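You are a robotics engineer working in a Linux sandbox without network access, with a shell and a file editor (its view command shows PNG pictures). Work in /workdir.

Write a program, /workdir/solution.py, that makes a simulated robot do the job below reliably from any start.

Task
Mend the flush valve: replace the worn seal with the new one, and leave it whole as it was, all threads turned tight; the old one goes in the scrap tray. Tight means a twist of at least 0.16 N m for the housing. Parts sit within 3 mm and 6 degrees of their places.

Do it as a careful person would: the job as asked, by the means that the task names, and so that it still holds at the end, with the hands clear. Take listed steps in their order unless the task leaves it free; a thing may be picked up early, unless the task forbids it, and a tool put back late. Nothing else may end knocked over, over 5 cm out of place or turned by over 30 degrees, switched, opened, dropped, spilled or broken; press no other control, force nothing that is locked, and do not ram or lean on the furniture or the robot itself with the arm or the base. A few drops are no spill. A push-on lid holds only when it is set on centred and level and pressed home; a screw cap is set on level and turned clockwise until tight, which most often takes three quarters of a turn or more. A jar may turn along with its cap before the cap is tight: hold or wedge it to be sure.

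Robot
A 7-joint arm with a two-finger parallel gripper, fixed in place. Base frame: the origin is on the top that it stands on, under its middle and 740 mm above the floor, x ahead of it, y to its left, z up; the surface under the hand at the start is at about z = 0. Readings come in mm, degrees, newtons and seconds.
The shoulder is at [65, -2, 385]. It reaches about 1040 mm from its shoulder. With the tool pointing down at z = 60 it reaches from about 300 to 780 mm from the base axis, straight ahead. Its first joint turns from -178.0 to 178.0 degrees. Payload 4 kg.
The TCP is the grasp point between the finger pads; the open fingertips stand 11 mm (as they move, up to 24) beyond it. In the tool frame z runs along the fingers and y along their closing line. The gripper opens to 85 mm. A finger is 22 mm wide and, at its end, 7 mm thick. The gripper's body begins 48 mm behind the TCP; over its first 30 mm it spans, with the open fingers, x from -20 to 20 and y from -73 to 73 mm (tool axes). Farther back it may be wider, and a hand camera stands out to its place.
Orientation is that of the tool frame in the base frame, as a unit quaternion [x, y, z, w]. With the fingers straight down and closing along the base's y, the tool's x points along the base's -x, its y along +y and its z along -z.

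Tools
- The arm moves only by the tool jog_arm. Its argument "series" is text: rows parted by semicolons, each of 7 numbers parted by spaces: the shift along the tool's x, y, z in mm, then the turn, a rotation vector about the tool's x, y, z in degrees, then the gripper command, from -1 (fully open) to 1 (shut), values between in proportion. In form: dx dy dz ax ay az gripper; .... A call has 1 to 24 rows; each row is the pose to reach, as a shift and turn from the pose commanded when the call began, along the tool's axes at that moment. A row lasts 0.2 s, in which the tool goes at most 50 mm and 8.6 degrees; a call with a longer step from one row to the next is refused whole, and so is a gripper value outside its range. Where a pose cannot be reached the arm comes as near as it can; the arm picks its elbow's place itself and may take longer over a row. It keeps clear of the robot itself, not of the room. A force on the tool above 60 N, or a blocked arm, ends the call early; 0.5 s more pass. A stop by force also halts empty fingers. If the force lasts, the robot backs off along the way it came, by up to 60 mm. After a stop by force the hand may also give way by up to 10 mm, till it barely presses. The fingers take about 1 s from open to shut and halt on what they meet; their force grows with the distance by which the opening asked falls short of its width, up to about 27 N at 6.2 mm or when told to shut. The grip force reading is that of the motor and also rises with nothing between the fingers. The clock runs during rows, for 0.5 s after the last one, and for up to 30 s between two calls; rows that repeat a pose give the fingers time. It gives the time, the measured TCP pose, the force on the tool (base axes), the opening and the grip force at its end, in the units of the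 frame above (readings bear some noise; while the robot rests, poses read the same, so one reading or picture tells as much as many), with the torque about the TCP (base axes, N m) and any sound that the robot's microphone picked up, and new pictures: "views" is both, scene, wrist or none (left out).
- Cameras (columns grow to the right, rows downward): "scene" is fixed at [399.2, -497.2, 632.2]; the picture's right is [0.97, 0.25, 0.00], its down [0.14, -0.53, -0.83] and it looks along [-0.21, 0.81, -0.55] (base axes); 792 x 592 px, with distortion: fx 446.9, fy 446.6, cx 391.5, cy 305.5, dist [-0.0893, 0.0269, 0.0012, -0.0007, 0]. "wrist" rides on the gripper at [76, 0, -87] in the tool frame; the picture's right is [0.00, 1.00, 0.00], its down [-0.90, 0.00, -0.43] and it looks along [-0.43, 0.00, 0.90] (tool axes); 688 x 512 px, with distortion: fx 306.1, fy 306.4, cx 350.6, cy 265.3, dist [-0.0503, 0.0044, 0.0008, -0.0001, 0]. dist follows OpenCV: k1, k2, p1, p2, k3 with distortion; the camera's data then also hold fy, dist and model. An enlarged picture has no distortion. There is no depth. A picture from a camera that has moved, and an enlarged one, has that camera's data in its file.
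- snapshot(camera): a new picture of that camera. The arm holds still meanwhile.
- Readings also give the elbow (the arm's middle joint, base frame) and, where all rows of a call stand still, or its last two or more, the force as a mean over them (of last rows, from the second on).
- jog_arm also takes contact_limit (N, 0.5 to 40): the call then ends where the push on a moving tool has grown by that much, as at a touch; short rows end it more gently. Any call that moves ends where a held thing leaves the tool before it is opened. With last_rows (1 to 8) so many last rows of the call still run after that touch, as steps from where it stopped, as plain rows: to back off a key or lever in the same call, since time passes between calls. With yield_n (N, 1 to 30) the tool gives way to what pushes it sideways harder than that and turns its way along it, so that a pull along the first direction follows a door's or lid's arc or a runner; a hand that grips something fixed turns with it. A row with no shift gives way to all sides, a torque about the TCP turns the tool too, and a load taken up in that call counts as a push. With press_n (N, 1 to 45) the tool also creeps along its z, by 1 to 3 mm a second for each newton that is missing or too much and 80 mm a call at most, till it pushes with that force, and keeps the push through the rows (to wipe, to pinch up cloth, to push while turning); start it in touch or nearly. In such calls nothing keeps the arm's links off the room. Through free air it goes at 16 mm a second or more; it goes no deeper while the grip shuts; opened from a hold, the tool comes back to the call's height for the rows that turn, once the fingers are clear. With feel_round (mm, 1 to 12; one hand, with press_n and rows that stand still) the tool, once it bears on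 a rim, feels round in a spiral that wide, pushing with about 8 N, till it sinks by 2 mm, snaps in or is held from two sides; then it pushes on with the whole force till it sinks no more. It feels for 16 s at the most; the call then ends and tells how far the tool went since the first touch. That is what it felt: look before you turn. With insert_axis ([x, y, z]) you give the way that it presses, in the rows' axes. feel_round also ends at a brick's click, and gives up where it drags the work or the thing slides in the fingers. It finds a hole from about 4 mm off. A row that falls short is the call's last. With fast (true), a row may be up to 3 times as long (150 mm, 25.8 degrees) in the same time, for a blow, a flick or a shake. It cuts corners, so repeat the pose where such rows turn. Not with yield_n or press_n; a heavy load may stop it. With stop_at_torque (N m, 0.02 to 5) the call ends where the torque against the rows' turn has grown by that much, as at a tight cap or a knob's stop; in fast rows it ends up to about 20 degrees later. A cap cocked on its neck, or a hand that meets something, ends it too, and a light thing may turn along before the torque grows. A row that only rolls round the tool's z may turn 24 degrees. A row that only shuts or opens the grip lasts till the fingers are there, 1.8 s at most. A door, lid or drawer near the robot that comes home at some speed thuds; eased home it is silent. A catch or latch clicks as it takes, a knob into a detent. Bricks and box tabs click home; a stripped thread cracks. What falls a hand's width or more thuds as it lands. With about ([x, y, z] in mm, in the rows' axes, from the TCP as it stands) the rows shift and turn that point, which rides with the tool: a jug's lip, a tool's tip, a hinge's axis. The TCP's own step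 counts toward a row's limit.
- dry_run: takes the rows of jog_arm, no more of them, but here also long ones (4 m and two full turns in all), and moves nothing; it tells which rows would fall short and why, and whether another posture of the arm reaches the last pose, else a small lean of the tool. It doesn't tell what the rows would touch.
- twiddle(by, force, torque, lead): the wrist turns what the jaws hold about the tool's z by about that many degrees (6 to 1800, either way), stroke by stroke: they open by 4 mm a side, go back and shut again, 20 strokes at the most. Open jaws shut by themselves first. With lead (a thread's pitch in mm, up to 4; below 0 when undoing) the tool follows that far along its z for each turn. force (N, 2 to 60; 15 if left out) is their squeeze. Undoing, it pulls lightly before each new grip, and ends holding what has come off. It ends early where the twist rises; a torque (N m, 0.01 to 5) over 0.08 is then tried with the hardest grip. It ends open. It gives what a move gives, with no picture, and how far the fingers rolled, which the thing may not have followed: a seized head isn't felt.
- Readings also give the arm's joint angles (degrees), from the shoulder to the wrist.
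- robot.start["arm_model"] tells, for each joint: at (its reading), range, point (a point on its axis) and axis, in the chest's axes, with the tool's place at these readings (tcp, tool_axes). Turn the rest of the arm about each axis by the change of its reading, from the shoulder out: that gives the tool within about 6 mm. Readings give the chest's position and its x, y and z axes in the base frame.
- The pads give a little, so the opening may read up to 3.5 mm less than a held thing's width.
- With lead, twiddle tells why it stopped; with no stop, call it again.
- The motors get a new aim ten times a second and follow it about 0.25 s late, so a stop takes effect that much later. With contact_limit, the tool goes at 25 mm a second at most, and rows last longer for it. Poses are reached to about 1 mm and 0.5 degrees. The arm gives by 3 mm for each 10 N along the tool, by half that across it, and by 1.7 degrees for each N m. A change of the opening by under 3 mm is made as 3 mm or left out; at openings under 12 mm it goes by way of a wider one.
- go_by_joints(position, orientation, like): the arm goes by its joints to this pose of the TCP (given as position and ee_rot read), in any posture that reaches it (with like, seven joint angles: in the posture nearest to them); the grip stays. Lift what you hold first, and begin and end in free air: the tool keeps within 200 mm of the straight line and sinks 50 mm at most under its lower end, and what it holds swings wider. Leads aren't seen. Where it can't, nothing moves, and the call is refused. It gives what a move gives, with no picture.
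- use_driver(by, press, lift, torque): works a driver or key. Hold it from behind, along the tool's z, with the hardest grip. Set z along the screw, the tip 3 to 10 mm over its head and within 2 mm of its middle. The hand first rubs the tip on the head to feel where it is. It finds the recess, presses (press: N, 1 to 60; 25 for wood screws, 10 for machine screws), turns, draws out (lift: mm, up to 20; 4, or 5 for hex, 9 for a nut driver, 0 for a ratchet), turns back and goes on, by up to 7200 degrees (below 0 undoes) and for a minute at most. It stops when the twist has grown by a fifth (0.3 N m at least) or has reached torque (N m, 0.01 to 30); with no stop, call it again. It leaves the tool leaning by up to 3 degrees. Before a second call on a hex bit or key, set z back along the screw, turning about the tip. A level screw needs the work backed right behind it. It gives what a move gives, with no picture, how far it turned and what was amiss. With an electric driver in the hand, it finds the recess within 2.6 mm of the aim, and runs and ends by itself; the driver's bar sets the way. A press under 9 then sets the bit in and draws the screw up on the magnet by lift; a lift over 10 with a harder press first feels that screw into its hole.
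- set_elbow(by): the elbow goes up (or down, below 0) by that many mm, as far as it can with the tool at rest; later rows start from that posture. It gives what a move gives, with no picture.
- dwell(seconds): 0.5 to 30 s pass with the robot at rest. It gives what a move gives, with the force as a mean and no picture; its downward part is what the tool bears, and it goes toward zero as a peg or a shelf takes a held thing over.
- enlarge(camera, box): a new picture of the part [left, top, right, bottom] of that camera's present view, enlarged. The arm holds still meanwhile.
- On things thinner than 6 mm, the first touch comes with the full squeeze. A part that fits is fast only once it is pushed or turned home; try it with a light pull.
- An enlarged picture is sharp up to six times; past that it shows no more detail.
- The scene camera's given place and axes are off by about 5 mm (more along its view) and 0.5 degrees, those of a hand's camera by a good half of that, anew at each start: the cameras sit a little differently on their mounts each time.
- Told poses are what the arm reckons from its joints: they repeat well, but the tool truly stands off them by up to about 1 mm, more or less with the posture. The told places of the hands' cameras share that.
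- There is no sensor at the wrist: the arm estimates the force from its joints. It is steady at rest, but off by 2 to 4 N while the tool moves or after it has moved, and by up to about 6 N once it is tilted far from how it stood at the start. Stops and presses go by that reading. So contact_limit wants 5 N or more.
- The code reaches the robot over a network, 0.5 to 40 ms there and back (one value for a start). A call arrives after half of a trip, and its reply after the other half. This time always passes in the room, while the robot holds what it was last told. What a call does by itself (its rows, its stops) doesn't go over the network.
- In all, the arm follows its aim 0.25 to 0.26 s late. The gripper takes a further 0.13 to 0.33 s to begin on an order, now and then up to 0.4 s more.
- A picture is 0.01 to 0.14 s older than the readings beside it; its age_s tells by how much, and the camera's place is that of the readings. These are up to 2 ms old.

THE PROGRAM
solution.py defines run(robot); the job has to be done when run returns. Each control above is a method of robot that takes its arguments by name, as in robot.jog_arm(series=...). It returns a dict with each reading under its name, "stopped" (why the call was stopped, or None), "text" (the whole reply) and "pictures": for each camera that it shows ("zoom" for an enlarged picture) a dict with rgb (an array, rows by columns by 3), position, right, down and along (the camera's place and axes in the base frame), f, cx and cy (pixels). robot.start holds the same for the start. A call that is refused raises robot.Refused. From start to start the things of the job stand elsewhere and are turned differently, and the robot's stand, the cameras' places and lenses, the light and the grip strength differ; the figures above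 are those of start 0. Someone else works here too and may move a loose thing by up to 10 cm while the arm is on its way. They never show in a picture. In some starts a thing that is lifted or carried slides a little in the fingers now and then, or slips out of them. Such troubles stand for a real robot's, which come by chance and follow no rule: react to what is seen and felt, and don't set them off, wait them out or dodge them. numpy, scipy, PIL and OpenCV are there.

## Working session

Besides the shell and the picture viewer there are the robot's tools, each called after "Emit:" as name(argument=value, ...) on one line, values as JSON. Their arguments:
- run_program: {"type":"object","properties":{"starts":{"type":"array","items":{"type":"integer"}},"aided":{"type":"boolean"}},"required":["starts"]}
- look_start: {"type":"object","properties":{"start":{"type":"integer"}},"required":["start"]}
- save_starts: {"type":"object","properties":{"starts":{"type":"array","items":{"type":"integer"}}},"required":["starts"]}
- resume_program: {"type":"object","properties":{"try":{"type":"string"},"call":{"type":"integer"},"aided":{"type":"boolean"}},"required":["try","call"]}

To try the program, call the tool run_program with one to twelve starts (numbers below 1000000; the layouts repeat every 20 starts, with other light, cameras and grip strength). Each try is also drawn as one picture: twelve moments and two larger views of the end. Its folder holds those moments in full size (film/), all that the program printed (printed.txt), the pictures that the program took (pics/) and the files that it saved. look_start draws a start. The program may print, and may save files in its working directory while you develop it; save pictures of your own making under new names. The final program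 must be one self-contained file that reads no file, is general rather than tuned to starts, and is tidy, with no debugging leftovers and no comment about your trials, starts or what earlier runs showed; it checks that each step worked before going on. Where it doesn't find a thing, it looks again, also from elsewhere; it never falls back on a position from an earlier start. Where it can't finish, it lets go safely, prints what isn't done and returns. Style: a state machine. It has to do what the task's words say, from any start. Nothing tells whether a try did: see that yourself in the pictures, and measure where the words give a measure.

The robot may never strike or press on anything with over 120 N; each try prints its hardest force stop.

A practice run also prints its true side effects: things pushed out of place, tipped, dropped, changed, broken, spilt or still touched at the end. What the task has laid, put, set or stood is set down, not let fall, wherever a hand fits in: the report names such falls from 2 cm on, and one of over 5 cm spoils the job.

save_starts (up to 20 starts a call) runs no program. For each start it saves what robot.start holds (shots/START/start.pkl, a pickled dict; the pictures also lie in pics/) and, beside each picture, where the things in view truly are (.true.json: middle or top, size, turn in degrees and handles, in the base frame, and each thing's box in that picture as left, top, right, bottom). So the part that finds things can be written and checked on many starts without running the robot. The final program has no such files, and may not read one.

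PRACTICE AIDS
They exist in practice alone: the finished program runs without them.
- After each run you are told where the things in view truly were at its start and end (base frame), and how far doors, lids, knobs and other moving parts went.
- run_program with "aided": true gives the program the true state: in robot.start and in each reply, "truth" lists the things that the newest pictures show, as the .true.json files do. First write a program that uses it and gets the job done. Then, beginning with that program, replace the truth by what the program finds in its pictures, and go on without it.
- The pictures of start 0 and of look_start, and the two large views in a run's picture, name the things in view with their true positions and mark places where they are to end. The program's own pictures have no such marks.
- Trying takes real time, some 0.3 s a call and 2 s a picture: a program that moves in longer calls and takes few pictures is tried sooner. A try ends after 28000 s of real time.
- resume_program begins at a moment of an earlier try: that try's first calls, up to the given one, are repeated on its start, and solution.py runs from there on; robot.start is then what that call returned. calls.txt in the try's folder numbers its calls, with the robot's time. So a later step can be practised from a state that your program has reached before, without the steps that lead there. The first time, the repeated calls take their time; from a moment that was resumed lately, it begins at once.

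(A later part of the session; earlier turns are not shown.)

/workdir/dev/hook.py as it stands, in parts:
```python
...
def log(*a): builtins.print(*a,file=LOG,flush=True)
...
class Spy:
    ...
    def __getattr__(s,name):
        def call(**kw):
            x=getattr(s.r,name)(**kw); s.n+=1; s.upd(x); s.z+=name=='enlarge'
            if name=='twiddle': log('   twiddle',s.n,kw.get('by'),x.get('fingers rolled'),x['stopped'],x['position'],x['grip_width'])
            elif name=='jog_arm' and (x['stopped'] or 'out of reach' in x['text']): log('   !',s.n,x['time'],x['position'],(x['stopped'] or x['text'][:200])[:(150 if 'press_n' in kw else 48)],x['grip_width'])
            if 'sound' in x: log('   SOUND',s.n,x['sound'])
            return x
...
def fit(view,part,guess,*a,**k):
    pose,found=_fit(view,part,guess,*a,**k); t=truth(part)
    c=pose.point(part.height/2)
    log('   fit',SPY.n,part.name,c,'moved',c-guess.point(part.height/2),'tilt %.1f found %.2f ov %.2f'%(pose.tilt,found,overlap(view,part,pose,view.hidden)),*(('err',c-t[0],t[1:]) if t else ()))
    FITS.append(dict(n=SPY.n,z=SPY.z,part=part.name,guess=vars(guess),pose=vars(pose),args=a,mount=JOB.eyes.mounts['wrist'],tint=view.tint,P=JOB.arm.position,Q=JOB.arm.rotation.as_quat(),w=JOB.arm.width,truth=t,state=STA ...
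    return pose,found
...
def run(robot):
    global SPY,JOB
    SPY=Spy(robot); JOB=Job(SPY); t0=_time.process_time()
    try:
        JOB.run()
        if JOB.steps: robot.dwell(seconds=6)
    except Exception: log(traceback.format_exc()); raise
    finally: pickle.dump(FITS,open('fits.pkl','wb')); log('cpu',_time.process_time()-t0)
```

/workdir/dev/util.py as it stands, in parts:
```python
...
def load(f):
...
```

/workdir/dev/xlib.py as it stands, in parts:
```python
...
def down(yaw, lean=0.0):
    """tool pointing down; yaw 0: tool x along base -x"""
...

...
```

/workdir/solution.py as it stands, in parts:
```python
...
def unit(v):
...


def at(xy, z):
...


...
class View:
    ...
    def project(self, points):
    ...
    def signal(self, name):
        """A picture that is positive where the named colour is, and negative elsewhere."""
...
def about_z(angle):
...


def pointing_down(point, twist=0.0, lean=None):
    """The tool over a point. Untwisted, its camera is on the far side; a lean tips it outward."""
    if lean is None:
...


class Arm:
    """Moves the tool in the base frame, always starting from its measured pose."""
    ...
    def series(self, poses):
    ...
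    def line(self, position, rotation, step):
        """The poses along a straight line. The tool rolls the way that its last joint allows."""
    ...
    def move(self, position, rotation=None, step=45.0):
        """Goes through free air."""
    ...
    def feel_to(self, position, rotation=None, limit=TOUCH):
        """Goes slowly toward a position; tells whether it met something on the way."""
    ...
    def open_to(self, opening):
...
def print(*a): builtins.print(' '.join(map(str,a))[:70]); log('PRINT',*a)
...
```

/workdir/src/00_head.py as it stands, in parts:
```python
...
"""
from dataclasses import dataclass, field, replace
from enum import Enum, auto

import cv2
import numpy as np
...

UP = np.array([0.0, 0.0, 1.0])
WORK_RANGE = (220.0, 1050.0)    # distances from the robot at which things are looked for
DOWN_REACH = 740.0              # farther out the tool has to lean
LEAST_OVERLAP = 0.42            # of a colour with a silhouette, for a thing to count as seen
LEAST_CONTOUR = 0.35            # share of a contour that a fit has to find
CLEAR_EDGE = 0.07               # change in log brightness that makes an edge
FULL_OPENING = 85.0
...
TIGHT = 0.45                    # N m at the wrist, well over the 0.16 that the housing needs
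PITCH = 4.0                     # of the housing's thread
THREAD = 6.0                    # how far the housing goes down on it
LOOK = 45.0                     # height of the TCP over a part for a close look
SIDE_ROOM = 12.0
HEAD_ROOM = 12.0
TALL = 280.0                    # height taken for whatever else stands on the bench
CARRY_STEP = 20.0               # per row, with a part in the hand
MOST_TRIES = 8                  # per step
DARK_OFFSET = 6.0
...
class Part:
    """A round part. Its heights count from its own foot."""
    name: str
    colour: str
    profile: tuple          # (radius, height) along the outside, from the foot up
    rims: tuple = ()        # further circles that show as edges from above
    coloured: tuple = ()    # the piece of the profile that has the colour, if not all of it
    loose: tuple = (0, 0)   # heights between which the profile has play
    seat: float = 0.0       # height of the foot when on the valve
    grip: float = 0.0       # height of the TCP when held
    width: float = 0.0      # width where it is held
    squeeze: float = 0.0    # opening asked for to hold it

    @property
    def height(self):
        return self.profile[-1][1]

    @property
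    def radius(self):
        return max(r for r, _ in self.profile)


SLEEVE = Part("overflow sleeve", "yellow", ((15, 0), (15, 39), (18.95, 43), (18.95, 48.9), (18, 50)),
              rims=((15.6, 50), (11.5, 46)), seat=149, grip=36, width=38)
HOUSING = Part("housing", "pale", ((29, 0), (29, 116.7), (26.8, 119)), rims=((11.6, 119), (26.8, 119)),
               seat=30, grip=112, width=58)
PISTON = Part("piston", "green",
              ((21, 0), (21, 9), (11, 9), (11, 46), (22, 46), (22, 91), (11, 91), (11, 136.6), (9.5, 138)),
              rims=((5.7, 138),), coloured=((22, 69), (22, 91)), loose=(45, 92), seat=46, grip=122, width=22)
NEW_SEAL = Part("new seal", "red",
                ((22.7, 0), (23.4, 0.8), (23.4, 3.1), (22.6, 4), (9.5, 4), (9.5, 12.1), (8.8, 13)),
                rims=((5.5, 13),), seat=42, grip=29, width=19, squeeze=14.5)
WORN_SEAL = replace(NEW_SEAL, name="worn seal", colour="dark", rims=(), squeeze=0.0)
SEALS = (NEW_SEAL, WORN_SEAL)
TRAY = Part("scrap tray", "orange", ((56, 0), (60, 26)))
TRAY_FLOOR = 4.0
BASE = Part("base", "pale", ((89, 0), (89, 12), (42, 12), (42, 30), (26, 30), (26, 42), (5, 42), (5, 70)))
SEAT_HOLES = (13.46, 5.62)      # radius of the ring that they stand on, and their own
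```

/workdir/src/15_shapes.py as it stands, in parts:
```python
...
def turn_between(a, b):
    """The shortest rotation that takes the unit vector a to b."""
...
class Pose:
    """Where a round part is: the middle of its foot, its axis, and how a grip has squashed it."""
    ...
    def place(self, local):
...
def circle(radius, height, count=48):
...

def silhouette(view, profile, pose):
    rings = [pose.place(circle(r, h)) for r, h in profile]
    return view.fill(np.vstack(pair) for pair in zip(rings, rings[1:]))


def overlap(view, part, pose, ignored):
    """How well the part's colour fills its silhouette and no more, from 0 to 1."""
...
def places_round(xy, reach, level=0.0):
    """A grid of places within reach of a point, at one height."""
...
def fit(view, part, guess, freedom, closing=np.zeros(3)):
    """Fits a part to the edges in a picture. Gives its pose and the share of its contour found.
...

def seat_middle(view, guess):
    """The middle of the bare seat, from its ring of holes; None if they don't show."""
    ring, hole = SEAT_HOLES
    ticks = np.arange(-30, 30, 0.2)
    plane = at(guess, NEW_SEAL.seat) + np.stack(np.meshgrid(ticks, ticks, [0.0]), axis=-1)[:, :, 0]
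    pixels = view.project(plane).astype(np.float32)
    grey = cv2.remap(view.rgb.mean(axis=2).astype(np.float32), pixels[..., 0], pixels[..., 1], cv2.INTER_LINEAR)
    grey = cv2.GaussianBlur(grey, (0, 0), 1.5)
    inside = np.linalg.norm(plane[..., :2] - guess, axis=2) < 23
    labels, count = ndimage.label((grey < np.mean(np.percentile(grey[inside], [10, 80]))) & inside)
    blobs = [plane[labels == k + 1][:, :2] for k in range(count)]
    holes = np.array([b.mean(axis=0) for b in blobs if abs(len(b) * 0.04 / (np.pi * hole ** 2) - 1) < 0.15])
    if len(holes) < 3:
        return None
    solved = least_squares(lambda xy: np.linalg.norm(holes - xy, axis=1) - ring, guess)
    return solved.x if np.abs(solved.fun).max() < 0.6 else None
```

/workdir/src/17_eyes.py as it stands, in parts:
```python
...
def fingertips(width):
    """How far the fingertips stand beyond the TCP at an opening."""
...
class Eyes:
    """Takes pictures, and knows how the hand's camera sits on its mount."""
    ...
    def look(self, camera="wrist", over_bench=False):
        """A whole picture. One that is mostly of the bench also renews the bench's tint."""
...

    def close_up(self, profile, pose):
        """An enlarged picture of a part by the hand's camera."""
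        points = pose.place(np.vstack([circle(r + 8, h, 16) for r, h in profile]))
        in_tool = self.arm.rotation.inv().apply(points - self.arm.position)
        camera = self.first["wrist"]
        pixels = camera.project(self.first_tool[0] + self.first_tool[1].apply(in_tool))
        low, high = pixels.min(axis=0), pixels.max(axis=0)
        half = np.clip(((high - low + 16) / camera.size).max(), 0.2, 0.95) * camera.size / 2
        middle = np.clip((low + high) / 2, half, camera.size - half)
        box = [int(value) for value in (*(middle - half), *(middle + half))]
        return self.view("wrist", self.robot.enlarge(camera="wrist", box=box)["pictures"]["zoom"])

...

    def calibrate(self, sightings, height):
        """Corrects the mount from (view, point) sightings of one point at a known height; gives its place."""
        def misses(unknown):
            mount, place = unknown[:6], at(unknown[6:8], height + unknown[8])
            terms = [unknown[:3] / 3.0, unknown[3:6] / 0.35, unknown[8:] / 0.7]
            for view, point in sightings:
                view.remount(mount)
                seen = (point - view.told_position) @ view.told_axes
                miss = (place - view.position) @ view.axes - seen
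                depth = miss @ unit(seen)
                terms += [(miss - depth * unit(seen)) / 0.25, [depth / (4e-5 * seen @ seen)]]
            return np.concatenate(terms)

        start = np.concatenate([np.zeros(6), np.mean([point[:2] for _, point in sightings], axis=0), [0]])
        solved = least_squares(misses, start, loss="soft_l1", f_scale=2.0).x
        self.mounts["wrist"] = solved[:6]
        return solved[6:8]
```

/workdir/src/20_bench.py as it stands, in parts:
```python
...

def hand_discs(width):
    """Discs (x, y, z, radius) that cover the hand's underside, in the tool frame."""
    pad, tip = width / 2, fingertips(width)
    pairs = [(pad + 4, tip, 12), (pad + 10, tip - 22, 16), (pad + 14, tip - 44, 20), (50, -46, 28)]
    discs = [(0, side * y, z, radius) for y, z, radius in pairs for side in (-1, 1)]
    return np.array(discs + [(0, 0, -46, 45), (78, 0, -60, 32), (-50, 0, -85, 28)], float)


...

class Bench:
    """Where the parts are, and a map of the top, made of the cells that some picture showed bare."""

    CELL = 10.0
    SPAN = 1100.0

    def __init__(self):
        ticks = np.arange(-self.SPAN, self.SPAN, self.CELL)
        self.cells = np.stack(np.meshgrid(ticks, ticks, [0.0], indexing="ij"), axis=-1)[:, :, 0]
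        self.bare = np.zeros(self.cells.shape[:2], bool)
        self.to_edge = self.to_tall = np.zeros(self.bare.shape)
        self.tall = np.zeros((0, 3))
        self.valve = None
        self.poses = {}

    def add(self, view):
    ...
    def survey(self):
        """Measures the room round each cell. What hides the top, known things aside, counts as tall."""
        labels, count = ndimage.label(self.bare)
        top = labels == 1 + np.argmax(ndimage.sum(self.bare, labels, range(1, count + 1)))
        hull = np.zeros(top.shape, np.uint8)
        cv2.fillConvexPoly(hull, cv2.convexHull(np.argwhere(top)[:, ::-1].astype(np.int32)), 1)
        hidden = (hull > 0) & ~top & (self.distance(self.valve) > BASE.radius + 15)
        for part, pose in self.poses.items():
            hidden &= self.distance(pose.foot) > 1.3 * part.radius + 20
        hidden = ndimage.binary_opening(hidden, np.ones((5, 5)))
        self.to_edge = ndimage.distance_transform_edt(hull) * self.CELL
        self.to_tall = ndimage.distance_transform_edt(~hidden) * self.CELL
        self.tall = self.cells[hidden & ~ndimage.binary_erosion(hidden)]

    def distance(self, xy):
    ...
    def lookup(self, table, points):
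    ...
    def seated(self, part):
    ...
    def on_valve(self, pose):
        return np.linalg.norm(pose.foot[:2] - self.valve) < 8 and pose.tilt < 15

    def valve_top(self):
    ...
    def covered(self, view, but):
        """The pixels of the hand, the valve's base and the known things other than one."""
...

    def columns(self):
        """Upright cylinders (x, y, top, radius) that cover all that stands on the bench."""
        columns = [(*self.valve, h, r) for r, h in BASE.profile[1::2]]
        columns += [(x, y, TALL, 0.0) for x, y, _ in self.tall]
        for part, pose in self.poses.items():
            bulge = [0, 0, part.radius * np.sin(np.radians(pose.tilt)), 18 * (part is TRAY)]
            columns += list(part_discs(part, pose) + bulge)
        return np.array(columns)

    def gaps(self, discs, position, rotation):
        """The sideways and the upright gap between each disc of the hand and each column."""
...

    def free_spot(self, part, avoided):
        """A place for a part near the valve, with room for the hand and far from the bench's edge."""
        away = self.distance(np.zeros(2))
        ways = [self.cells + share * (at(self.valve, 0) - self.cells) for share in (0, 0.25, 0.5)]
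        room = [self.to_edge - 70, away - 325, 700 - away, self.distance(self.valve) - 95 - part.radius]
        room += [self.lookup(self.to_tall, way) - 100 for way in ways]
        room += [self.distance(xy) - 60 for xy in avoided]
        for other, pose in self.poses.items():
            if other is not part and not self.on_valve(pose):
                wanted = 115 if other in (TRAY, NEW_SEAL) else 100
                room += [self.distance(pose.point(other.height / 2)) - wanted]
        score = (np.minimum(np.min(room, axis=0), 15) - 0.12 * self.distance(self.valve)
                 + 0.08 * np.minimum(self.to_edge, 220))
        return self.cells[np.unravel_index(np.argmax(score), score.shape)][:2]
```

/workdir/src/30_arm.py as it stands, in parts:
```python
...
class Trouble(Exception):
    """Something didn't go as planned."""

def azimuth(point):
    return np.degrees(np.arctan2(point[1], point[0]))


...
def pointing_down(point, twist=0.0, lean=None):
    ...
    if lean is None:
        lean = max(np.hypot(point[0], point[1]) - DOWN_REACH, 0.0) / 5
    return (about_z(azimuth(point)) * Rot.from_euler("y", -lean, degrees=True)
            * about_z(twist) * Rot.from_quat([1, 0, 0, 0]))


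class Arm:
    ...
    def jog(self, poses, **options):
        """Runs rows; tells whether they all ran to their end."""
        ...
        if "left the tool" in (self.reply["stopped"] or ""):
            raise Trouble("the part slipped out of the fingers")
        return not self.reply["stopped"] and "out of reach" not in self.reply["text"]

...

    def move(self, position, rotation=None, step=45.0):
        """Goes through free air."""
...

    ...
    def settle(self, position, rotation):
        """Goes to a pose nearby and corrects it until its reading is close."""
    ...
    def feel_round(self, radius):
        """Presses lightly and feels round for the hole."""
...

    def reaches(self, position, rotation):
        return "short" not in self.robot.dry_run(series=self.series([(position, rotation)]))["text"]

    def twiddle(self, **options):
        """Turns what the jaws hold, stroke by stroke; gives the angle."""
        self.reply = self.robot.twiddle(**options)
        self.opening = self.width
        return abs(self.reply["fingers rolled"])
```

```bash
cd /workdir; cat src/[0-3]*.py - > solution.py <<'E'
def run(robot):
    a=Arm(robot)
    J=lambda t:print(t,a.reply['joint angles'],a.reply['elbow'])
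    J('start')
    p=np.array([460,120,430.]); a.move(p,pointing_down(p,lean=20)); J('overview')
    a.reply=robot.set_elbow(by=200); J('elbow'); print(a.reply['text'][:0],a.reply['stopped'],a.reply['time'],a.position)
    a.reply=robot.set_elbow(by=200); J('elbow'); print(a.reply['text'][-200:])
    p=np.array([400,105,330.]); a.move(p,pointing_down(p)); J('down')
    # reach map
    for lean in (30,50,70):
      for side in (0,180):
        rows=[]
        for r in (270,350,450,550,650,750):
            row=''
            for d in range(0,360,45):
                p=np.array([r,0,30. if lean<60 else 90.])
                R=about_z(d)*pointing_down(p,side,lean)
                hi=at(p,250)
                L=a.line(hi,R,1000); L=L[len(L)%3::3][:20]+[(hi,R),(p,R)]
                t=robot.dry_run(series=a.series(L))['text']
                row+='o' if 'short' not in t else ('.' if 'no clear' in t else '+')
                if r==450 and lean==50 and 'short' in t and side==0: print(t[:260])
            rows.append(f'{r}:{row}')
        print(lean,side,' '.join(rows))
    a.open_to(38)
    p=np.array([560,-110,200.])
    for side,leans in ((0,(0,-30,-40,-50,-60)),(180,(-40,-50,-60,-70))):
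        for lean in leans:
            R=about_z(60)*pointing_down(p,side,lean) if side==0 else about_z(90)*pointing_down(p,side,lean)
            try:
                a.move(p,R); a.move(at(p,100),R); a.feel_to(at(p,0),R)
                print(side,lean,a.position,a.reply['wrist_torque'],a.reply['contact_force'],str(a.reply['stopped'])[:40]); a.move(p,R)
            except Trouble: print(side,lean,'trouble',a.reply['text'][-200:])
E
```

```text
(no output)
```

Emit:
run_program(starts=[21], aided=true)

```text
start 21: the program ran to its end; ended at 95 s after 331 calls; force stops 0; side effects: none; picture: runs/029_start21/film.png
truly, at the start (base frame, mm): new seal middle [538.0, 28.0, 7.0], turned -84.0 degrees; piston middle [400.0, 105.0, 115.0], turned 0.0 degrees; overflow sleeve middle [400.0, 105.0, 174.0], turned 0.0 degrees; housing middle [400.0, 105.0, 90.0], turned 0.0 degrees; worn seal middle [400.0, 105.0, 49.0], turned 0.0 degrees; scrap top [731.0, 80.0, 4.0], turned 31.0 degrees
truly, at the end (base frame, mm): new seal middle [538.0, 28.0, 7.0], turned -84.0 degrees; piston middle [400.0, 105.0, 115.0], turned 0.0 degrees; overflow sleeve middle [400.0, 105.0, 174.0], turned 0.0 degrees; housing middle [400.0, 105.0, 90.0], turned 0.0 degrees; worn seal middle [400.0, 105.0, 49.0], turned 0.0 degrees; scrap top [731.0, 80.0, 4.0], turned 31.0 degrees; scrap tray middle [731.0, 80.0, 13.0], turned 31.0 degrees
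 0.0, 0.0], [0.0, 1.0, 0.0], [0.0, 0.0, 1.0]]
down [-119.4, -19.8, -118.9, 107.4, -19.3, 63.9, 22.6] [120.1, 135.8, 778.9]
30 0 270:..+++oo. 350:..+++oo. 450:oo+++ooo 550:oooo+ooo 650:ooo+.ooo 750:oo+...oo
30 180 270:..ooooo. 350:..ooooo. 450:+ooooooo 550:+ooooooo 650:+oo+.ooo 750:+o+...oo
would fall short: row 3, 4, 5 (row 3: joint 4 at its end (1 is at the shoulder); short by 5.0 mm and 2.0 degrees; no clear posture reaches the last pose from here; it does with the tool turned by [10.0, 0.0, 11.0] degrees about the base axes)
would fall short: row 5 (row 5: joint 1, 6, 7 at its end (1 is at the shoulder); short by 77.0 mm and 0.0 degrees; another posture of the arm reaches the last pose)
would fall short: row 7 (row 7: joint 1, 7 at its end (1 is at the shoulder); short by 218.0 mm and 0.0 degrees; another posture of the arm reaches the last pose)
would fall short: row 8, 9 (row 8: joint 1, 7 at its end (1 is at the shoulder); short by 9.0 mm and 7.0 degrees; another posture of the arm reaches the last pose)
would fall short: row 10, 11, 12 (row 10: joint 1, 7 at its end (1 is at the shoulder); short by 2.0 mm and 38.0 degrees; another posture of the arm reaches the last pose)
50 0 270:..+++oo. 350:.++++oo+ 450:.++++ooo 550:oo++.ooo 650:oo+...oo 750:oo.....o
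50 180 270:..+oooo. 350:.++oooo+ 450:.ooooooo 550:oo++.ooo 650:oo+...oo 750:oo.....o
70 0 270:.++++oo+ 350:.++++oo+ 450:.+++.ooo 550:+++...oo 650:+o+...oo 750:oo.....o
70 180 270:..+oooo. 350:.+++ooo+ 450:.+++.ooo 550:+++...oo 650:oo+...oo 750:oo.....o
0 0 [ 560.  -109.7   23. ] [-0.15, -0.1, -0.02] [-1.2, 0.7, -0.5] stopped in row 18: the force on the tool
0 -30 [ 559.3 -110.1   25.2] [-0.04, 0.12, -0.05] [-0.2, 0.4, 1.0] stopped in row 18: the force on the tool
0 -40 [ 560.6 -110.3   24.6] [0.23, 0.55, -0.4] [2.2, -0.7, 0.8] stopped in row 18: the force on the tool
0 -50 [ 559.8 -110.5   23.4] [0.17, 0.38, -0.38] [1.3, 0.4, 1.0] stopped in row 19: the force on the tool
0 -60 [ 560.6 -109.6   33.9] [0.22, 0.42, -0.42] [2.8, 0.8, 0.2] stopped in row 16: the force on the tool
180 -40 [ 559.6 -109.8   24.3] [-0.08, 0.14, -0.43] [1.2, 0.9, 0.5] stopped in row 18: the force on the tool
180 -50 [ 560.1 -110.4   23.1] [0.19, 0.22, -0.48] [1.8, 1.0, 2.3] stopped in row 18: the force on the tool
180 -60 [ 559.7 -110.7   21. ] [0.26, 0.18, -0.64] [2.5, 1.0, 2.4] stopped in row 18: the force on the tool
180 -70 [ 559.6 -109.8   21.4] [0.32, 0.24, -0.49] [1.9, 0.5, 0.3] stopped in row 19: the force on the tool
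```

```bash
cd /workdir; head -5 runs/029_start21/printed.txt | cut -c1-250; python3 - <<'E'
import pickle
for i in range(20):
    s=pickle.load(open(f'shots/{i}/start.pkl','rb')); print(i,s['joint angles'],s['elbow'])
print(s['arm_model'])
E
```

```text
start [-136.5, -41.6, -81.1, 89.6, -41.2, 96.3, -127.1] [259.0, 203.0, 695.7]
overview [-104.0, -5.1, -113.1, 103.2, -7.5, 54.7, 8.0] [57.2, 45.9, 802.9]
elbow [-104.1, -5.1, -113.1, 103.2, -7.5, 54.7, 7.9] [57.2, 45.9, 802.9]
 None 7.3 [460.1 119.7 430. ]
elbow [-104.1, -5.1, -113.1, 103.2, -7.5, 54.7, 7.9] [57.2, 45.9, 802.9]
0 [62.7, 6.1, -0.8, 100.7, 0.1, 73.1, 116.4] [85.0, 37.1, 802.8]
1 [-30.5, 26.7, 14.5, 76.4, -6.5, 77.6, -135.1] [221.0, -101.2, 760.0]
2 [38.6, 16.3, -2.6, 79.4, 0.7, 84.3, 138.8] [156.0, 68.9, 788.8]
3 [2.3, 21.5, -36.0, 83.1, 12.7, 79.4, 141.2] [211.0, -1.0, 777.9]
4 [-12.1, 25.3, -47.2, 76.1, 18.5, 86.1, 146.5] [230.0, -44.0, 767.1]
5 [-45.7, 46.0, -97.2, 90.0, 45.8, 95.0, 130.6] [259.1, -222.0, 682.0]
6 [47.7, 17.3, -4.5, 92.6, 1.5, 70.1, 127.5] [148.2, 88.9, 786.8]
7 [17.1, 27.3, -23.8, 71.6, 10.7, 83.3, 140.2] [243.9, 50.0, 760.1]
8 [36.4, 14.8, -8.5, 85.6, 2.2, 79.8, 134.9] [148.8, 59.1, 792.1]
9 [26.2, 27.9, -15.3, 77.8, 7.3, 75.2, 138.3] [238.0, 80.9, 758.1]
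10 [64.6, 16.1, -4.5, 100.4, 1.3, 63.6, 110.4] [115.0, 103.0, 789.1]
11 [-18.9, 20.8, -45.3, 95.5, 15.6, 70.3, 150.3] [195.0, -54.0, 780.1]
12 [-45.2, 44.1, -95.9, 88.6, 44.0, 95.1, 131.9] [254.1, -212.9, 691.1]
13 [-1.7, 13.2, 23.7, 89.0, -5.4, 78.9, -154.1] [157.9, -9.0, 794.1]
14 [19.1, 15.1, -23.1, 83.3, 5.9, 82.8, 137.8] [163.0, 28.9, 792.1]
15 [-10.2, 28.3, -46.2, 84.6, 20.7, 75.8, 142.4] [251.0, -42.1, 758.0]
16 [14.4, 15.6, -26.1, 85.9, 6.9, 80.1, 139.1] [169.0, 22.1, 791.0]
17 [-16.1, 19.6, -54.4, 90.3, 16.1, 78.4, 140.0] [189.0, -45.0, 782.9]
18 [-36.7, 31.0, -65.8, 86.4, 28.3, 81.0, 149.6] [224.0, -134.1, 748.9]
19 [-31.3, 26.3, 16.4, 72.7, -7.3, 81.9, -132.9] [218.0, -102.0, 761.1]
{'at': [-31.25, 26.27, 16.42, 72.73, -7.26, 81.94, -132.93], 'range': [[-175.0, 175.0], [-126.0, 126.0], [-175.0, 175.0], [2.0, 145.0], [-175.0, 175.0], [-117.0, 117.0], [-175.0, 175.0]], 'point': [[60.0, 0.0, -128.3], [57.2, -4.6, 0.0], [133.5, -58.4, 188.7], [217.7, -102.3, 376.5], [362.8, -249.0, 346.7], [434.4, -325.7, 332.0], [434.6, -325.7, 164.5]], 'axis': [[0.0, 0.0, 1.0], [0.5188, 0.8549, 0.0], [-0.3784, 0.2296, -0.8967], [0.7144, 0.6885, -0.1251], [-0.6744, 0.7251, 0.1392], [0.7322, 0.6811, 0.0], [-0.0007, 0.0007, 1.0]], 'slides': [False, False, False, False, False, False, False], 'tcp': [434.7, -325.8, 22.5], 'tool_axes': [[-1.0, 0.0001, -0.0007], [0.0001, 1.0, -0.0007], [0.0007, -0.0007, -1.0]]}
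```

View /workdir/runs/029_start21/film.png

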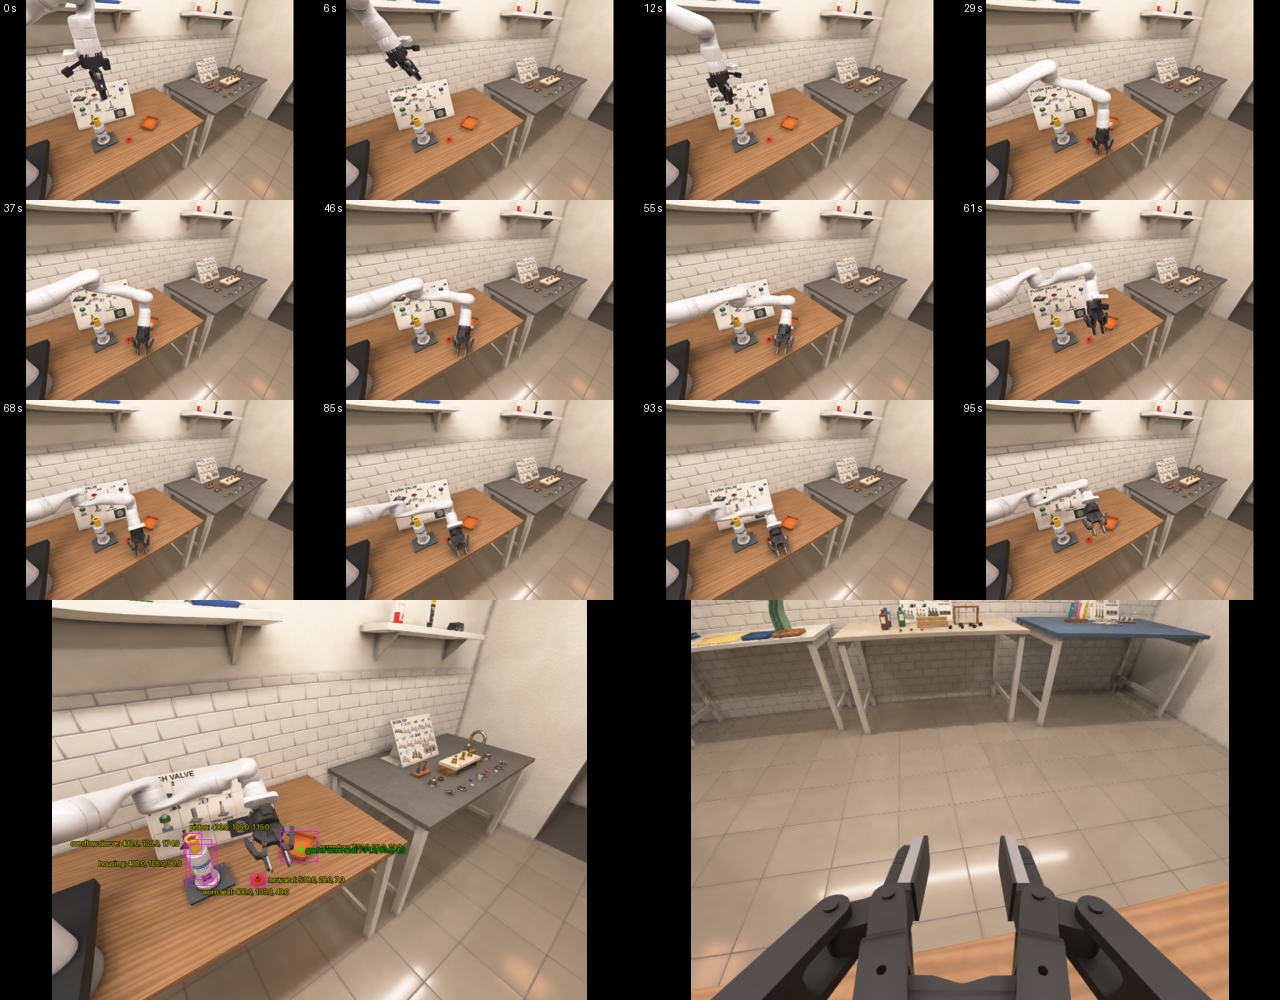

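```bash
cd /workdir; python3 - <<'E'
h=open('src/00_head.py').read()
h=h.replace("DOWN_REACH = 740.0              # farther out the tool has to lean\n","DOWN_REACH = (315.0, 750.0)     # outside these distances the tool has to lean\nMOST_LEAN = 62.0                # of the tool, close over the bench\n")
h=h.replace("LEAST_CONTOUR = 0.35 ","LEAST_CONTOUR = 0.40 ")
h=h.replace('''    squeeze: float = 0.0    # opening asked for to hold it
''','''    squeeze: float = 0.0    # opening asked for to hold it
    falls: tuple = ()       # tilts at which it may come to rest when it falls over
    side_grip: float = 0.0  # height at which it is taken then
''')
h=h.replace("seat=149, grip=36, width=38)","seat=149, grip=36, width=38,\n              falls=(85, 180), side_grip=45)")
h=h.replace("seat=30, grip=112, width=58)","seat=30, grip=112, width=58, falls=(90, 180), side_grip=100)")
h=h.replace("seat=46, grip=122, width=22)","seat=46, grip=122, width=22,\n              falls=(90,), side_grip=124)")
h=h.replace("width=19, squeeze=14.5)","width=19, squeeze=14.5, falls=(147, 180), side_grip=2)")
h=h.replace("SEAT_HOLES = (13.46, 5.62)      # radius of the ring that they stand on, and their own\n","")
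open('src/00_head.py','w').write(h)

s=open('src/15_shapes.py').read()
s=s[:s.index('\n\ndef seat_middle(')]
s=s.replace('''def silhouette(view''','''def heading(angle, tilt=90.0):
    """The unit vector that is tilted from the upright toward an azimuth."""
    return Rot.from_euler("yz", [tilt, angle], degrees=True).apply(UP)


def resting(part, place, axis):
    """The pose of a part with this axis, its middle over a place and its lowest point at that height."""
    pose = Pose(-axis * part.height / 2, axis)
    lowest = min(pose.place(circle(r, h))[:, 2].min() for r, h in part.profile)
    return Pose(pose.foot + place - lowest * UP, axis)


def silhouette(view''')
open('src/15_shapes.py','w').write(s)

s=open('src/17_eyes.py').read()
a=s.index('    def close_up('); b=s.index('    def calibrate(')
s=s[:a]+'''    def close_up(self, part, poses):
        """An enlarged picture by the hand's camera that shows a part in any of these poses."""
        points = np.vstack([pose.place(circle(r + 8, h, 16)) for pose in poses for r, h in part.profile])
        in_tool = self.arm.rotation.inv().apply(points - self.arm.position)
        camera = self.first["wrist"]
        pixels = camera.project(self.first_tool[0] + self.first_tool[1].apply(in_tool))
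        low, high = pixels.min(axis=0), pixels.max(axis=0)
        half = np.clip(((high - low + 16) / camera.size).max(), 0.2, 0.95) * camera.size / 2
        middle = np.clip((low + high) / 2, half, camera.size - half)
        box = [int(value) for value in (*(middle - half), *(middle + half))]
        return self.view("wrist", self.robot.enlarge(camera="wrist", box=box)["pictures"]["zoom"])

    def measure(self, part, guesses, freedom, least=LEAST_CONTOUR):
        """The pose, near one of the guesses, that fits a close-up best; None if the part isn't there."""
        view = self.close_up(part, guesses)
        best, best_score = None, 0.0
        for guess in guesses:
            pose, found = fit(view, part, guess, freedom, self.arm.rotation.apply([0, 1, 0]))
            filled = overlap(view, part, pose, view.hidden)
            if found > least and filled > LEAST_OVERLAP and found + filled > best_score:
                best, best_score = pose, found + filled
        return best

'''+s[b:]
open('src/17_eyes.py','w').write(s)

s=open('src/20_bench.py').read()
a=s.index('def hand_discs('); b=s.index('class Bench:')
s=s[:a]+'''def level_discs(centres, radii, axis, side):
    """Level discs (x, y, z, radius) over (side 1) or under (side -1) rings with a common axis."""
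    return np.column_stack([centres + side * np.hypot(*axis[:2]) * np.outer(radii, UP), radii])


def hand_discs(position, rotation, width):
    """Discs under the fingers, the gripper's body, the camera and the wrist."""
    pad, tip = width / 2, fingertips(width)
    pairs = [(pad + 4, tip, 12), (pad + 10, tip - 22, 16), (pad + 14, tip - 44, 20), (50, -46, 28)]
    rings = [(0, side * y, z, radius) for y, z, radius in pairs for side in (-1, 1)]
    rings = np.array(rings + [(0, 0, -46, 40), (78, 0, -65, 28), (-50, 0, -85, 28),
                              (0, 0, -130, 45), (0, 0, -220, 48), (0, 0, -305, 60)])
    return level_discs(position + rotation.apply(rings[:, :3]), rings[:, 3], rotation.apply(UP), -1)


def part_discs(part, pose, side):
    centres = pose.foot + np.outer(np.linspace(0, part.height, 5), pose.axis)
    return level_discs(centres, np.full(5, part.radius + 18 * (part is TRAY)), pose.axis, side)


'''+s[b:]
a=s.index('    def columns(')
s=s[:a]+'''    def gaps(self, discs, but=None):
        """The sideways and the upright gaps between discs of the hand and the tops of all on the bench."""
        tops = np.vstack([[(*self.valve, h, r) for r, h in BASE.profile[1::2]], self.tall,
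                          *(part_discs(part, pose, 1) for part, pose in self.poses.items() if part is not but)])
        apart = np.linalg.norm(discs[:, None, :2] - tops[:, :2], axis=2)
        return apart - discs[:, 3:] - tops[:, 3], discs[:, 2:3] - tops[:, 2]

    def headroom(self, discs):
        """How far the hand is above whatever is under it or close beside it."""
        sideways, upright = self.gaps(discs)
        return upright[sideways < SIDE_ROOM].min(initial=discs[:, 2].min())

    def crowding(self, discs, but):
        """A measure of how near the hand is to things; 0 in free air."""
        gap = np.maximum(*self.gaps(discs, but))
        return (np.maximum(30 - gap, 0).max(axis=1) ** 2).sum()

'''+s[s.index('    def free_spot('):]
s=s.replace("self.tall = np.zeros((0, 3))","self.tall = np.zeros((0, 4))")
s=s.replace("        self.tall = self.cells[hidden & ~ndimage.binary_erosion(hidden)]\n","        outline = self.cells[hidden & ~ndimage.binary_erosion(hidden)]\n        self.tall = np.array([(x, y, TALL, 0.0) for x, y, _ in outline]).reshape(-1, 4)\n")
s=s.replace("return np.linalg.norm(pose.foot[:2] - self.valve) < 8 and pose.tilt < 15","return np.linalg.norm(pose.foot[:2] - self.valve) < 12 and pose.tilt < 30")
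open('src/20_bench.py','w').write(s)

s=open('src/30_arm.py').read()
s=s.replace('''def azimuth(point):''','''class Slip(Trouble):
    """The part has left the fingers."""


def azimuth(point):''')
s=s.replace('''        lean = max(np.hypot(point[0], point[1]) - DOWN_REACH, 0.0) / 5
''','''        away = np.hypot(point[0], point[1])
        lean = (away - np.clip(away, *DOWN_REACH)) / 4.5
''')
s=s.replace('raise Trouble("the part slipped','raise Slip("the part slipped')
a=s.index('    def reaches('); b=s.index('    def twiddle(')
s=s[:a]+'''    def reaches(self, position, rotation):
        """Whether the arm can come down to a pose from above."""
        poses = self.line(position + 80 * UP, rotation, 100.0)[::-3][::-1] + [(position, rotation)]
        return "short" not in self.robot.dry_run(series=self.series(poses))["text"]

    def rolled_to(self, angle):
        """The upright tool with its last joint at about this angle."""
        upright = turn_between(self.rotation.apply(UP), -UP) * self.rotation
        return about_z(angle - self.reply["joint angles"][6]) * upright

    def raise_elbow(self):
        """Takes the plain posture, with the elbow over the line from the shoulder to the hand."""
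        if abs(self.reply["joint angles"][2]) > 25:
            plain = [azimuth(self.position), 15, 0, 90, 0, 70, 0]
            with suppress(self.robot.Refused):
                self.reply = self.robot.go_by_joints(
                    position=self.reply["position"], orientation=self.reply["ee_rot"], like=plain)

'''+s[b:]
open('src/30_arm.py','w').write(s)
h=open('src/00_head.py').read()
h=h.replace("from dataclasses import","from contextlib import suppress\nfrom dataclasses import")
open('src/00_head.py','w').write(h)
E
cat > src/40_job.py <<'E'

# ---------------------------------------------------------------- the job

class Goal(Enum):
    BENCH = "on the bench"
    SCRAP = "in the scrap tray"
    VALVE = "on the valve"


class State(Enum):
    FIND_VALVE = auto()
    CALIBRATE = auto()
    SURVEY = auto()
    APPROACH = auto()
    GRASP = auto()
    UNSCREW = auto()
    LIFT = auto()
    CARRY = auto()
    SET_DOWN = auto()
    INSERT = auto()
    TIGHTEN = auto()
    RELEASE = auto()
    VERIFY = auto()
    NEXT_STEP = auto()
    RECOVER = auto()
    SEARCH = auto()
    GIVE_UP = auto()
    WITHDRAW = auto()
    DONE = auto()


STEPS = ((SLEEVE, Goal.BENCH), (HOUSING, Goal.BENCH), (PISTON, Goal.BENCH), (WORN_SEAL, Goal.SCRAP),
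         (NEW_SEAL, Goal.VALVE), (PISTON, Goal.VALVE), (HOUSING, Goal.VALVE), (SLEEVE, Goal.VALVE))

# Where trouble in a state leads, if not to RECOVER.
AFTER_TROUBLE = {State.FIND_VALVE: State.GIVE_UP, State.CALIBRATE: State.GIVE_UP, State.SURVEY: State.GIVE_UP,
                 State.GIVE_UP: State.WITHDRAW, State.WITHDRAW: State.DONE}


class Job:
    """The state machine. Each state has a method of its name, which gives the next state."""

    def __init__(self, robot):
        self.robot = robot
        self.arm = Arm(robot)
        self.eyes = Eyes(robot, self.arm)
        self.bench = Bench()
        self.steps = list(STEPS)    # those still to do, the present one first
        self.tries = 0              # fresh starts within the present step
        self.held = None            # pose of the part in the hand, in the tool frame
        self.slack = 0.0            # how much higher than that it may be
        self.target = None          # the place under its middle that it is to rest on
        self.fallen = False         # whether it may be lying, or upside down
        self.detour = False         # whether it has to be put on the bench and taken anew
        self.avoided = []           # places on the bench that turned out to be taken

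    def run(self):
        state = State.FIND_VALVE
        while state is not State.DONE:
            try:
                state = getattr(self, state.name.lower())()
            except (Trouble, self.robot.Refused) as trouble:
                print(f"{state.name.lower()}: {trouble}")
                if isinstance(trouble, Slip):
                    self.let_go(Pose(at(self.arm.position, 0.0)))
                state = AFTER_TROUBLE.get(state, State.RECOVER)

    @property
    def part(self):
        return self.steps[0][0]

    @property
    def goal(self):
        return Goal.BENCH if self.detour else self.steps[0][1]

    @property
    def gape(self):
        """The opening with which the fingers go round the part."""
        if self.detour:
            return min(2 * self.part.radius + 24, FULL_OPENING)
        return self.part.width + (11 if self.part in SEALS else 24)

    def again(self, state):
        """Counts a fresh start, and gives up after too many."""
        self.tries += 1
        return state if self.tries <= MOST_TRIES else State.GIVE_UP

    def in_hand(self):
        return self.held.moved(self.arm.position, self.arm.rotation)

    def hold(self, pose):
        back = self.arm.rotation.inv()
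        self.held = pose.moved(-back.apply(self.arm.position), back)

    def let_go(self, pose):
        self.bench.poses[self.part] = pose
        self.held, self.slack = None, 0.0

    # ------------------------------------------------------------ moving

    def discs(self, position, rotation, width):
        """The underside of the hand and of what it holds."""
        discs = hand_discs(position, rotation, width)
        if self.held is None:
            return discs
        return np.vstack([discs, part_discs(self.part, self.held.moved(position, rotation), -1)])

    def rise_for(self, position, rotation):
        """Goes up until the way across to a pose is clear; gives the height that this takes."""
        arm = self.arm
        height = HEAD_ROOM + max(p[2] - self.bench.headroom(self.discs(p, r, arm.width))
                                 for p, r in arm.line(position, rotation, 10.0))
        if self.held is None and np.linalg.norm((position - arm.position)[:2]) > 30:
            height = max(height, PISTON.height + LOOK)
        if height > arm.position[2] + 2:
            arm.move(at(arm.position, height), step=CARRY_STEP if self.held else FREE_STEP)
        return height

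    def travel(self, position, rotation):
        """Goes up as far as needed, across, and down."""
        step = CARRY_STEP if self.held else FREE_STEP
        height = self.rise_for(position, rotation)
        if height > position[2] + 2:
            self.arm.move(at(position, height), rotation, step)
        self.arm.move(position, rotation, step)

    def awkwardness(self, position, rotation):
        """How crowded the hand is in a pose, and how far a lean takes the wrist from where it does well."""
        cost = self.bench.crowding(self.discs(position, rotation, self.gape), self.part)
        if rotation.apply(UP)[2] > -0.9:
            wrist = position - rotation.apply(305 * UP)
            away = np.hypot(*wrist[:2])
            cost += 2 * abs(away - np.clip(away, 350, 620)) + 400 * (self.bench.lookup(self.bench.to_edge, wrist) < 30)
        return cost

    def handiest(self, options):
        """Of (position, rotation, cost) options, the least awkward pose that is in reach."""
        for position, rotation, _ in sorted(options, key=lambda o: o[2] + self.awkwardness(o[0], o[1])):
            if self.arm.reaches(position, rotation):
                return position, rotation
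        raise Trouble(f"the {self.part.name} or its place is out of reach")

    def goal_place(self):
        bench = self.bench
        if self.goal is Goal.VALVE:
            return at(bench.valve, self.part.seat)
        if self.goal is Goal.SCRAP:
            return at(bench.poses[TRAY].foot, TRAY_FLOOR)
        return at(bench.free_spot(self.part, self.avoided), 0.0)

    def top_grips(self, grip):
        """Ways to take a standing part, favouring those that let it be put down unturned."""
        end = self.goal_place() + self.part.grip * UP
        rotations = {twist: pointing_down(grip, twist) for twist in range(-135, 136, 15)}
        return [(grip, rotation, abs(twist) + self.awkwardness(end, rotation))
                for twist, rotation in rotations.items()]

    def side_grips(self, pose):
        """Ways to take a fallen part. Only a tool that leans over its top can stand it up in one go."""
        part, options = self.part, []
        point = pose.point(part.side_grip if pose.tilt < 120 else min(part.side_grip, 15))
        leans = {45: 0, 30: 30, 0: 600, -25: 700} if pose.tilt < 120 else {48: 0, 35: 100}
        for angle in [azimuth(pose.axis)] if pose.tilt < 165 else range(0, 360, 30):
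            for lean, roll, twist in product(leans, (0, -15, 15), (0, 180)):
                rotation = (Rot.from_euler("zyxz", [twist, lean, roll, angle][::1][:3] + [angle], degrees=True)
                            if False else
                            about_z(angle) * Rot.from_euler("zyx", [twist, lean, roll], degrees=True) * FLIP)
                along = rotation.apply(UP)
                back = max((27 + abs(roll) / 2 - point[2]) / -along[2], 0.0)
                options.append((point - back * along, rotation, leans[lean] + 10 * abs(roll)))
        return options

    def tool_for(self, place, rotation):
        """The tool's pose, near this rotation, that rests the held part on a place, upright if it can."""
        bend = np.degrees(np.arccos(np.clip(-self.held.axis[2], -1, 1)))
        tilt = 0.0 if bend < MOST_LEAN + 6 else bend - MOST_LEAN if self.part in SEALS else self.part.falls[0]
        to_tool = turn_between(self.held.axis, -UP).as_rotvec()
        up = Rot.from_rotvec(to_tool * tilt / max(bend, 1e-6)).apply(self.held.axis)
        if self.goal is not Goal.SCRAP:
            rotation = turn_between(rotation.apply(up), UP) * rotation
        pose = resting(self.part, place, rotation.apply(self.held.axis))
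        return pose.foot - rotation.apply(self.held.foot), rotation

    def placings(self):
        """Ways to put the held part down. One that is laid on its side is to be easy to stand up."""
        options = []
        for turn in range(-180, 180, 15):
            near = (pointing_down(self.target, turn) if self.goal is Goal.SCRAP
                    else about_z(turn) * self.arm.rotation)
            position, rotation = self.tool_for(self.target, near)
            pose, cost = self.held.moved(position, rotation), abs(turn) / (1 + 3 * self.detour)
            if pose.tilt > 80:
                cost += min(c + self.awkwardness(p, r) for p, r, c in self.side_grips(pose)[:2])
            options.append((position, rotation, cost))
        return options

    # ------------------------------------------------------------ looking

    def vantages(self, xy):
        """Takes the hand from one high viewpoint round a place to the next, and gives the pictures."""
        arm = self.arm
        for outward, sideways in ((60, 0), (-90, 0), (0, -170), (0, 170), (230, 0)):
            spot = xy[:2] + about_z(azimuth(xy)).apply([outward, sideways, 0])[:2]
            position = at(unit(spot) * np.clip(np.linalg.norm(spot), 360, 720), 430)
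            arm.move(at(arm.position, max(arm.position[2], TALL + 60)))
            arm.move(position, pointing_down(position, lean=20 if outward > 0 else 0))
            if self.held is None:
                arm.raise_elbow()
            yield self.eyes.look(over_bench=self.bench.valve is None)

    def spot_valve(self, views):
        """The place at which the pictures best show the sleeve on the housing, or None."""
        def score(pose):
            housing = Pose(at(pose.foot, HOUSING.seat))
            return sum(overlap(view, SLEEVE, pose, view.hidden) * (1 + overlap(view, HOUSING, housing, view.hidden))
                       for view in views)

        places = places_round(np.zeros(2), WORK_RANGE[1], SLEEVE.seat)
        poses = [pose for view in views for pose in search(view, SLEEVE, places, UP, view.hidden)]
        best = max(poses, key=score, default=None)
        return best.foot[:2] if best and score(best) > LEAST_OVERLAP else None

    def spot(self, view, part, xy, reach, fallen=False):
        """The poses, likeliest first, in which a picture shows a part on the bench near a place."""
        bench = self.bench
        places = places_round(xy, reach)
        places = places[np.linalg.norm(places[:, :2] - bench.valve, axis=1) > 25]
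        if bench.to_edge.any():
            places = places[(bench.lookup(bench.to_edge, places) > 0) & (bench.lookup(bench.to_tall, places) > 0)]
        axes = [UP]
        for tilt in part.falls if fallen else ():
            axes += [heading(angle, tilt) for angle in range(0, 360, 15 if tilt < 180 else 360)]
        ignored = bench.covered(view, part)
        scored = [(overlap(view, part, pose, ignored), pose)
                  for axis in axes for pose in search(view, part, places, axis, ignored)]
        return [pose for score, pose in sorted(scored, key=lambda s: -s[0]) if score > LEAST_OVERLAP]

    def locate(self, view, part, xy, reach, fallen=False):
        """Notes where a picture shows a part; tells whether it does."""
        poses = self.spot(view, part, xy, reach, fallen)
        if poses:
            self.bench.poses[part] = poses[0]
        return bool(poses)

    def anything_moved(self, view):
        """Looks anew for each loose thing whose place the picture shows empty; tells whether it found one."""
        moved = False
        for part, pose in list(self.bench.poses.items()):
            if part is not self.part and part is not WORN_SEAL and not self.bench.on_valve(pose):
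                seen = silhouette(view, part.profile, pose) & ~self.bench.covered(view, part)
                if seen.sum() > 200 and (view.signal("wood")[seen] > 0).mean() > 0.4:
                    self.locate(view, part, pose.foot, 200, fallen=self.fallen)
                    moved |= np.linalg.norm(self.bench.poses[part].foot - pose.foot) > 15
        return moved

    def check_grip(self):
        """Measures how the part sits in the fingers."""
        part = self.part
        if self.arm.width < 10:
            raise Slip(f"the {part.name} isn't in the fingers")
        if part is not WORN_SEAL and not self.slack:
            pose = self.eyes.measure(part, [self.in_hand()], (1.5, 2.5, 2.5, 0.05 * (part in SEALS)), 0.55)
            if pose:
                self.hold(pose)
            elif not self.detour:
                raise Trouble(f"the {part.name} has shifted in the fingers")

    # ------------------------------------------------------------ states: getting to know the bench

    def find_valve(self):
        first = self.eyes.first
        guess = self.spot_valve(list(first.values()))
        guesses = [500 * heading(angle)[:2] for angle in (0, 50, -50, 90)]
        for xy in guesses if guess is None else [guess] + guesses:
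            view = next(self.vantages(xy))
            self.bench.valve = self.spot_valve([view])
            if self.bench.valve is not None:
                self.bench.add(first["scene"])
                self.bench.add(view)
                return State.CALIBRATE
        raise Trouble("the valve is nowhere to be seen")

    def calibrate(self):
        """Measures the sleeve from several sides, which gives both the camera's mount and the valve's axis."""
        bench, sightings = self.bench, []
        top = SLEEVE.seat + SLEEVE.height
        for twist, height in ((0, 130), (-110, LOOK), (0, LOOK), (110, LOOK)):
            self.arm.move(at(bench.valve, top + height), pointing_down(bench.valve, twist))
            view = self.eyes.look()
            bench.add(view)
            for guess in search(view, SLEEVE, places_round(bench.valve, 40, SLEEVE.seat), UP, view.hidden)[:1]:
                view = self.eyes.close_up(SLEEVE, [guess])
                pose, found = fit(view, SLEEVE, guess, (5.0, 6.0, 0.3, 0.0))
                if found > 0.6:
                    sightings.append((view, pose.point(SLEEVE.height)))
                    bench.valve = pose.foot[:2]
        if len(sightings) < 3:
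            raise Trouble("the sleeve can't be measured")
        bench.valve = self.eyes.calibrate(sightings, top)
        bench.poses = {part: bench.seated(part) for part in (SLEEVE, HOUSING, PISTON, WORN_SEAL)}
        return State.SURVEY

    def survey(self):
        bench = self.bench
        for view in self.vantages(bench.valve):
            bench.add(view)
            for part in (TRAY, NEW_SEAL):
                if part not in bench.poses:
                    self.locate(view, part, bench.valve, 550)
            if TRAY in bench.poses and NEW_SEAL in bench.poses:
                bench.add(self.eyes.look("scene"))
                bench.survey()
                return State.APPROACH
        raise Trouble("the new seal or the scrap tray is nowhere to be seen")

    # ------------------------------------------------------------ states: taking a part

    def approach(self):
        """Goes over the part and measures it from there. It may already be where it is to go."""
        arm, bench, part = self.arm, self.bench, self.part
        self.detour = False
        known = bench.poses[part]
        middle = known.point(part.height / 2)
        top = bench.valve_top() if bench.on_valve(known) else part.height + 20 * self.fallen
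        arm.open_to(FULL_OPENING)
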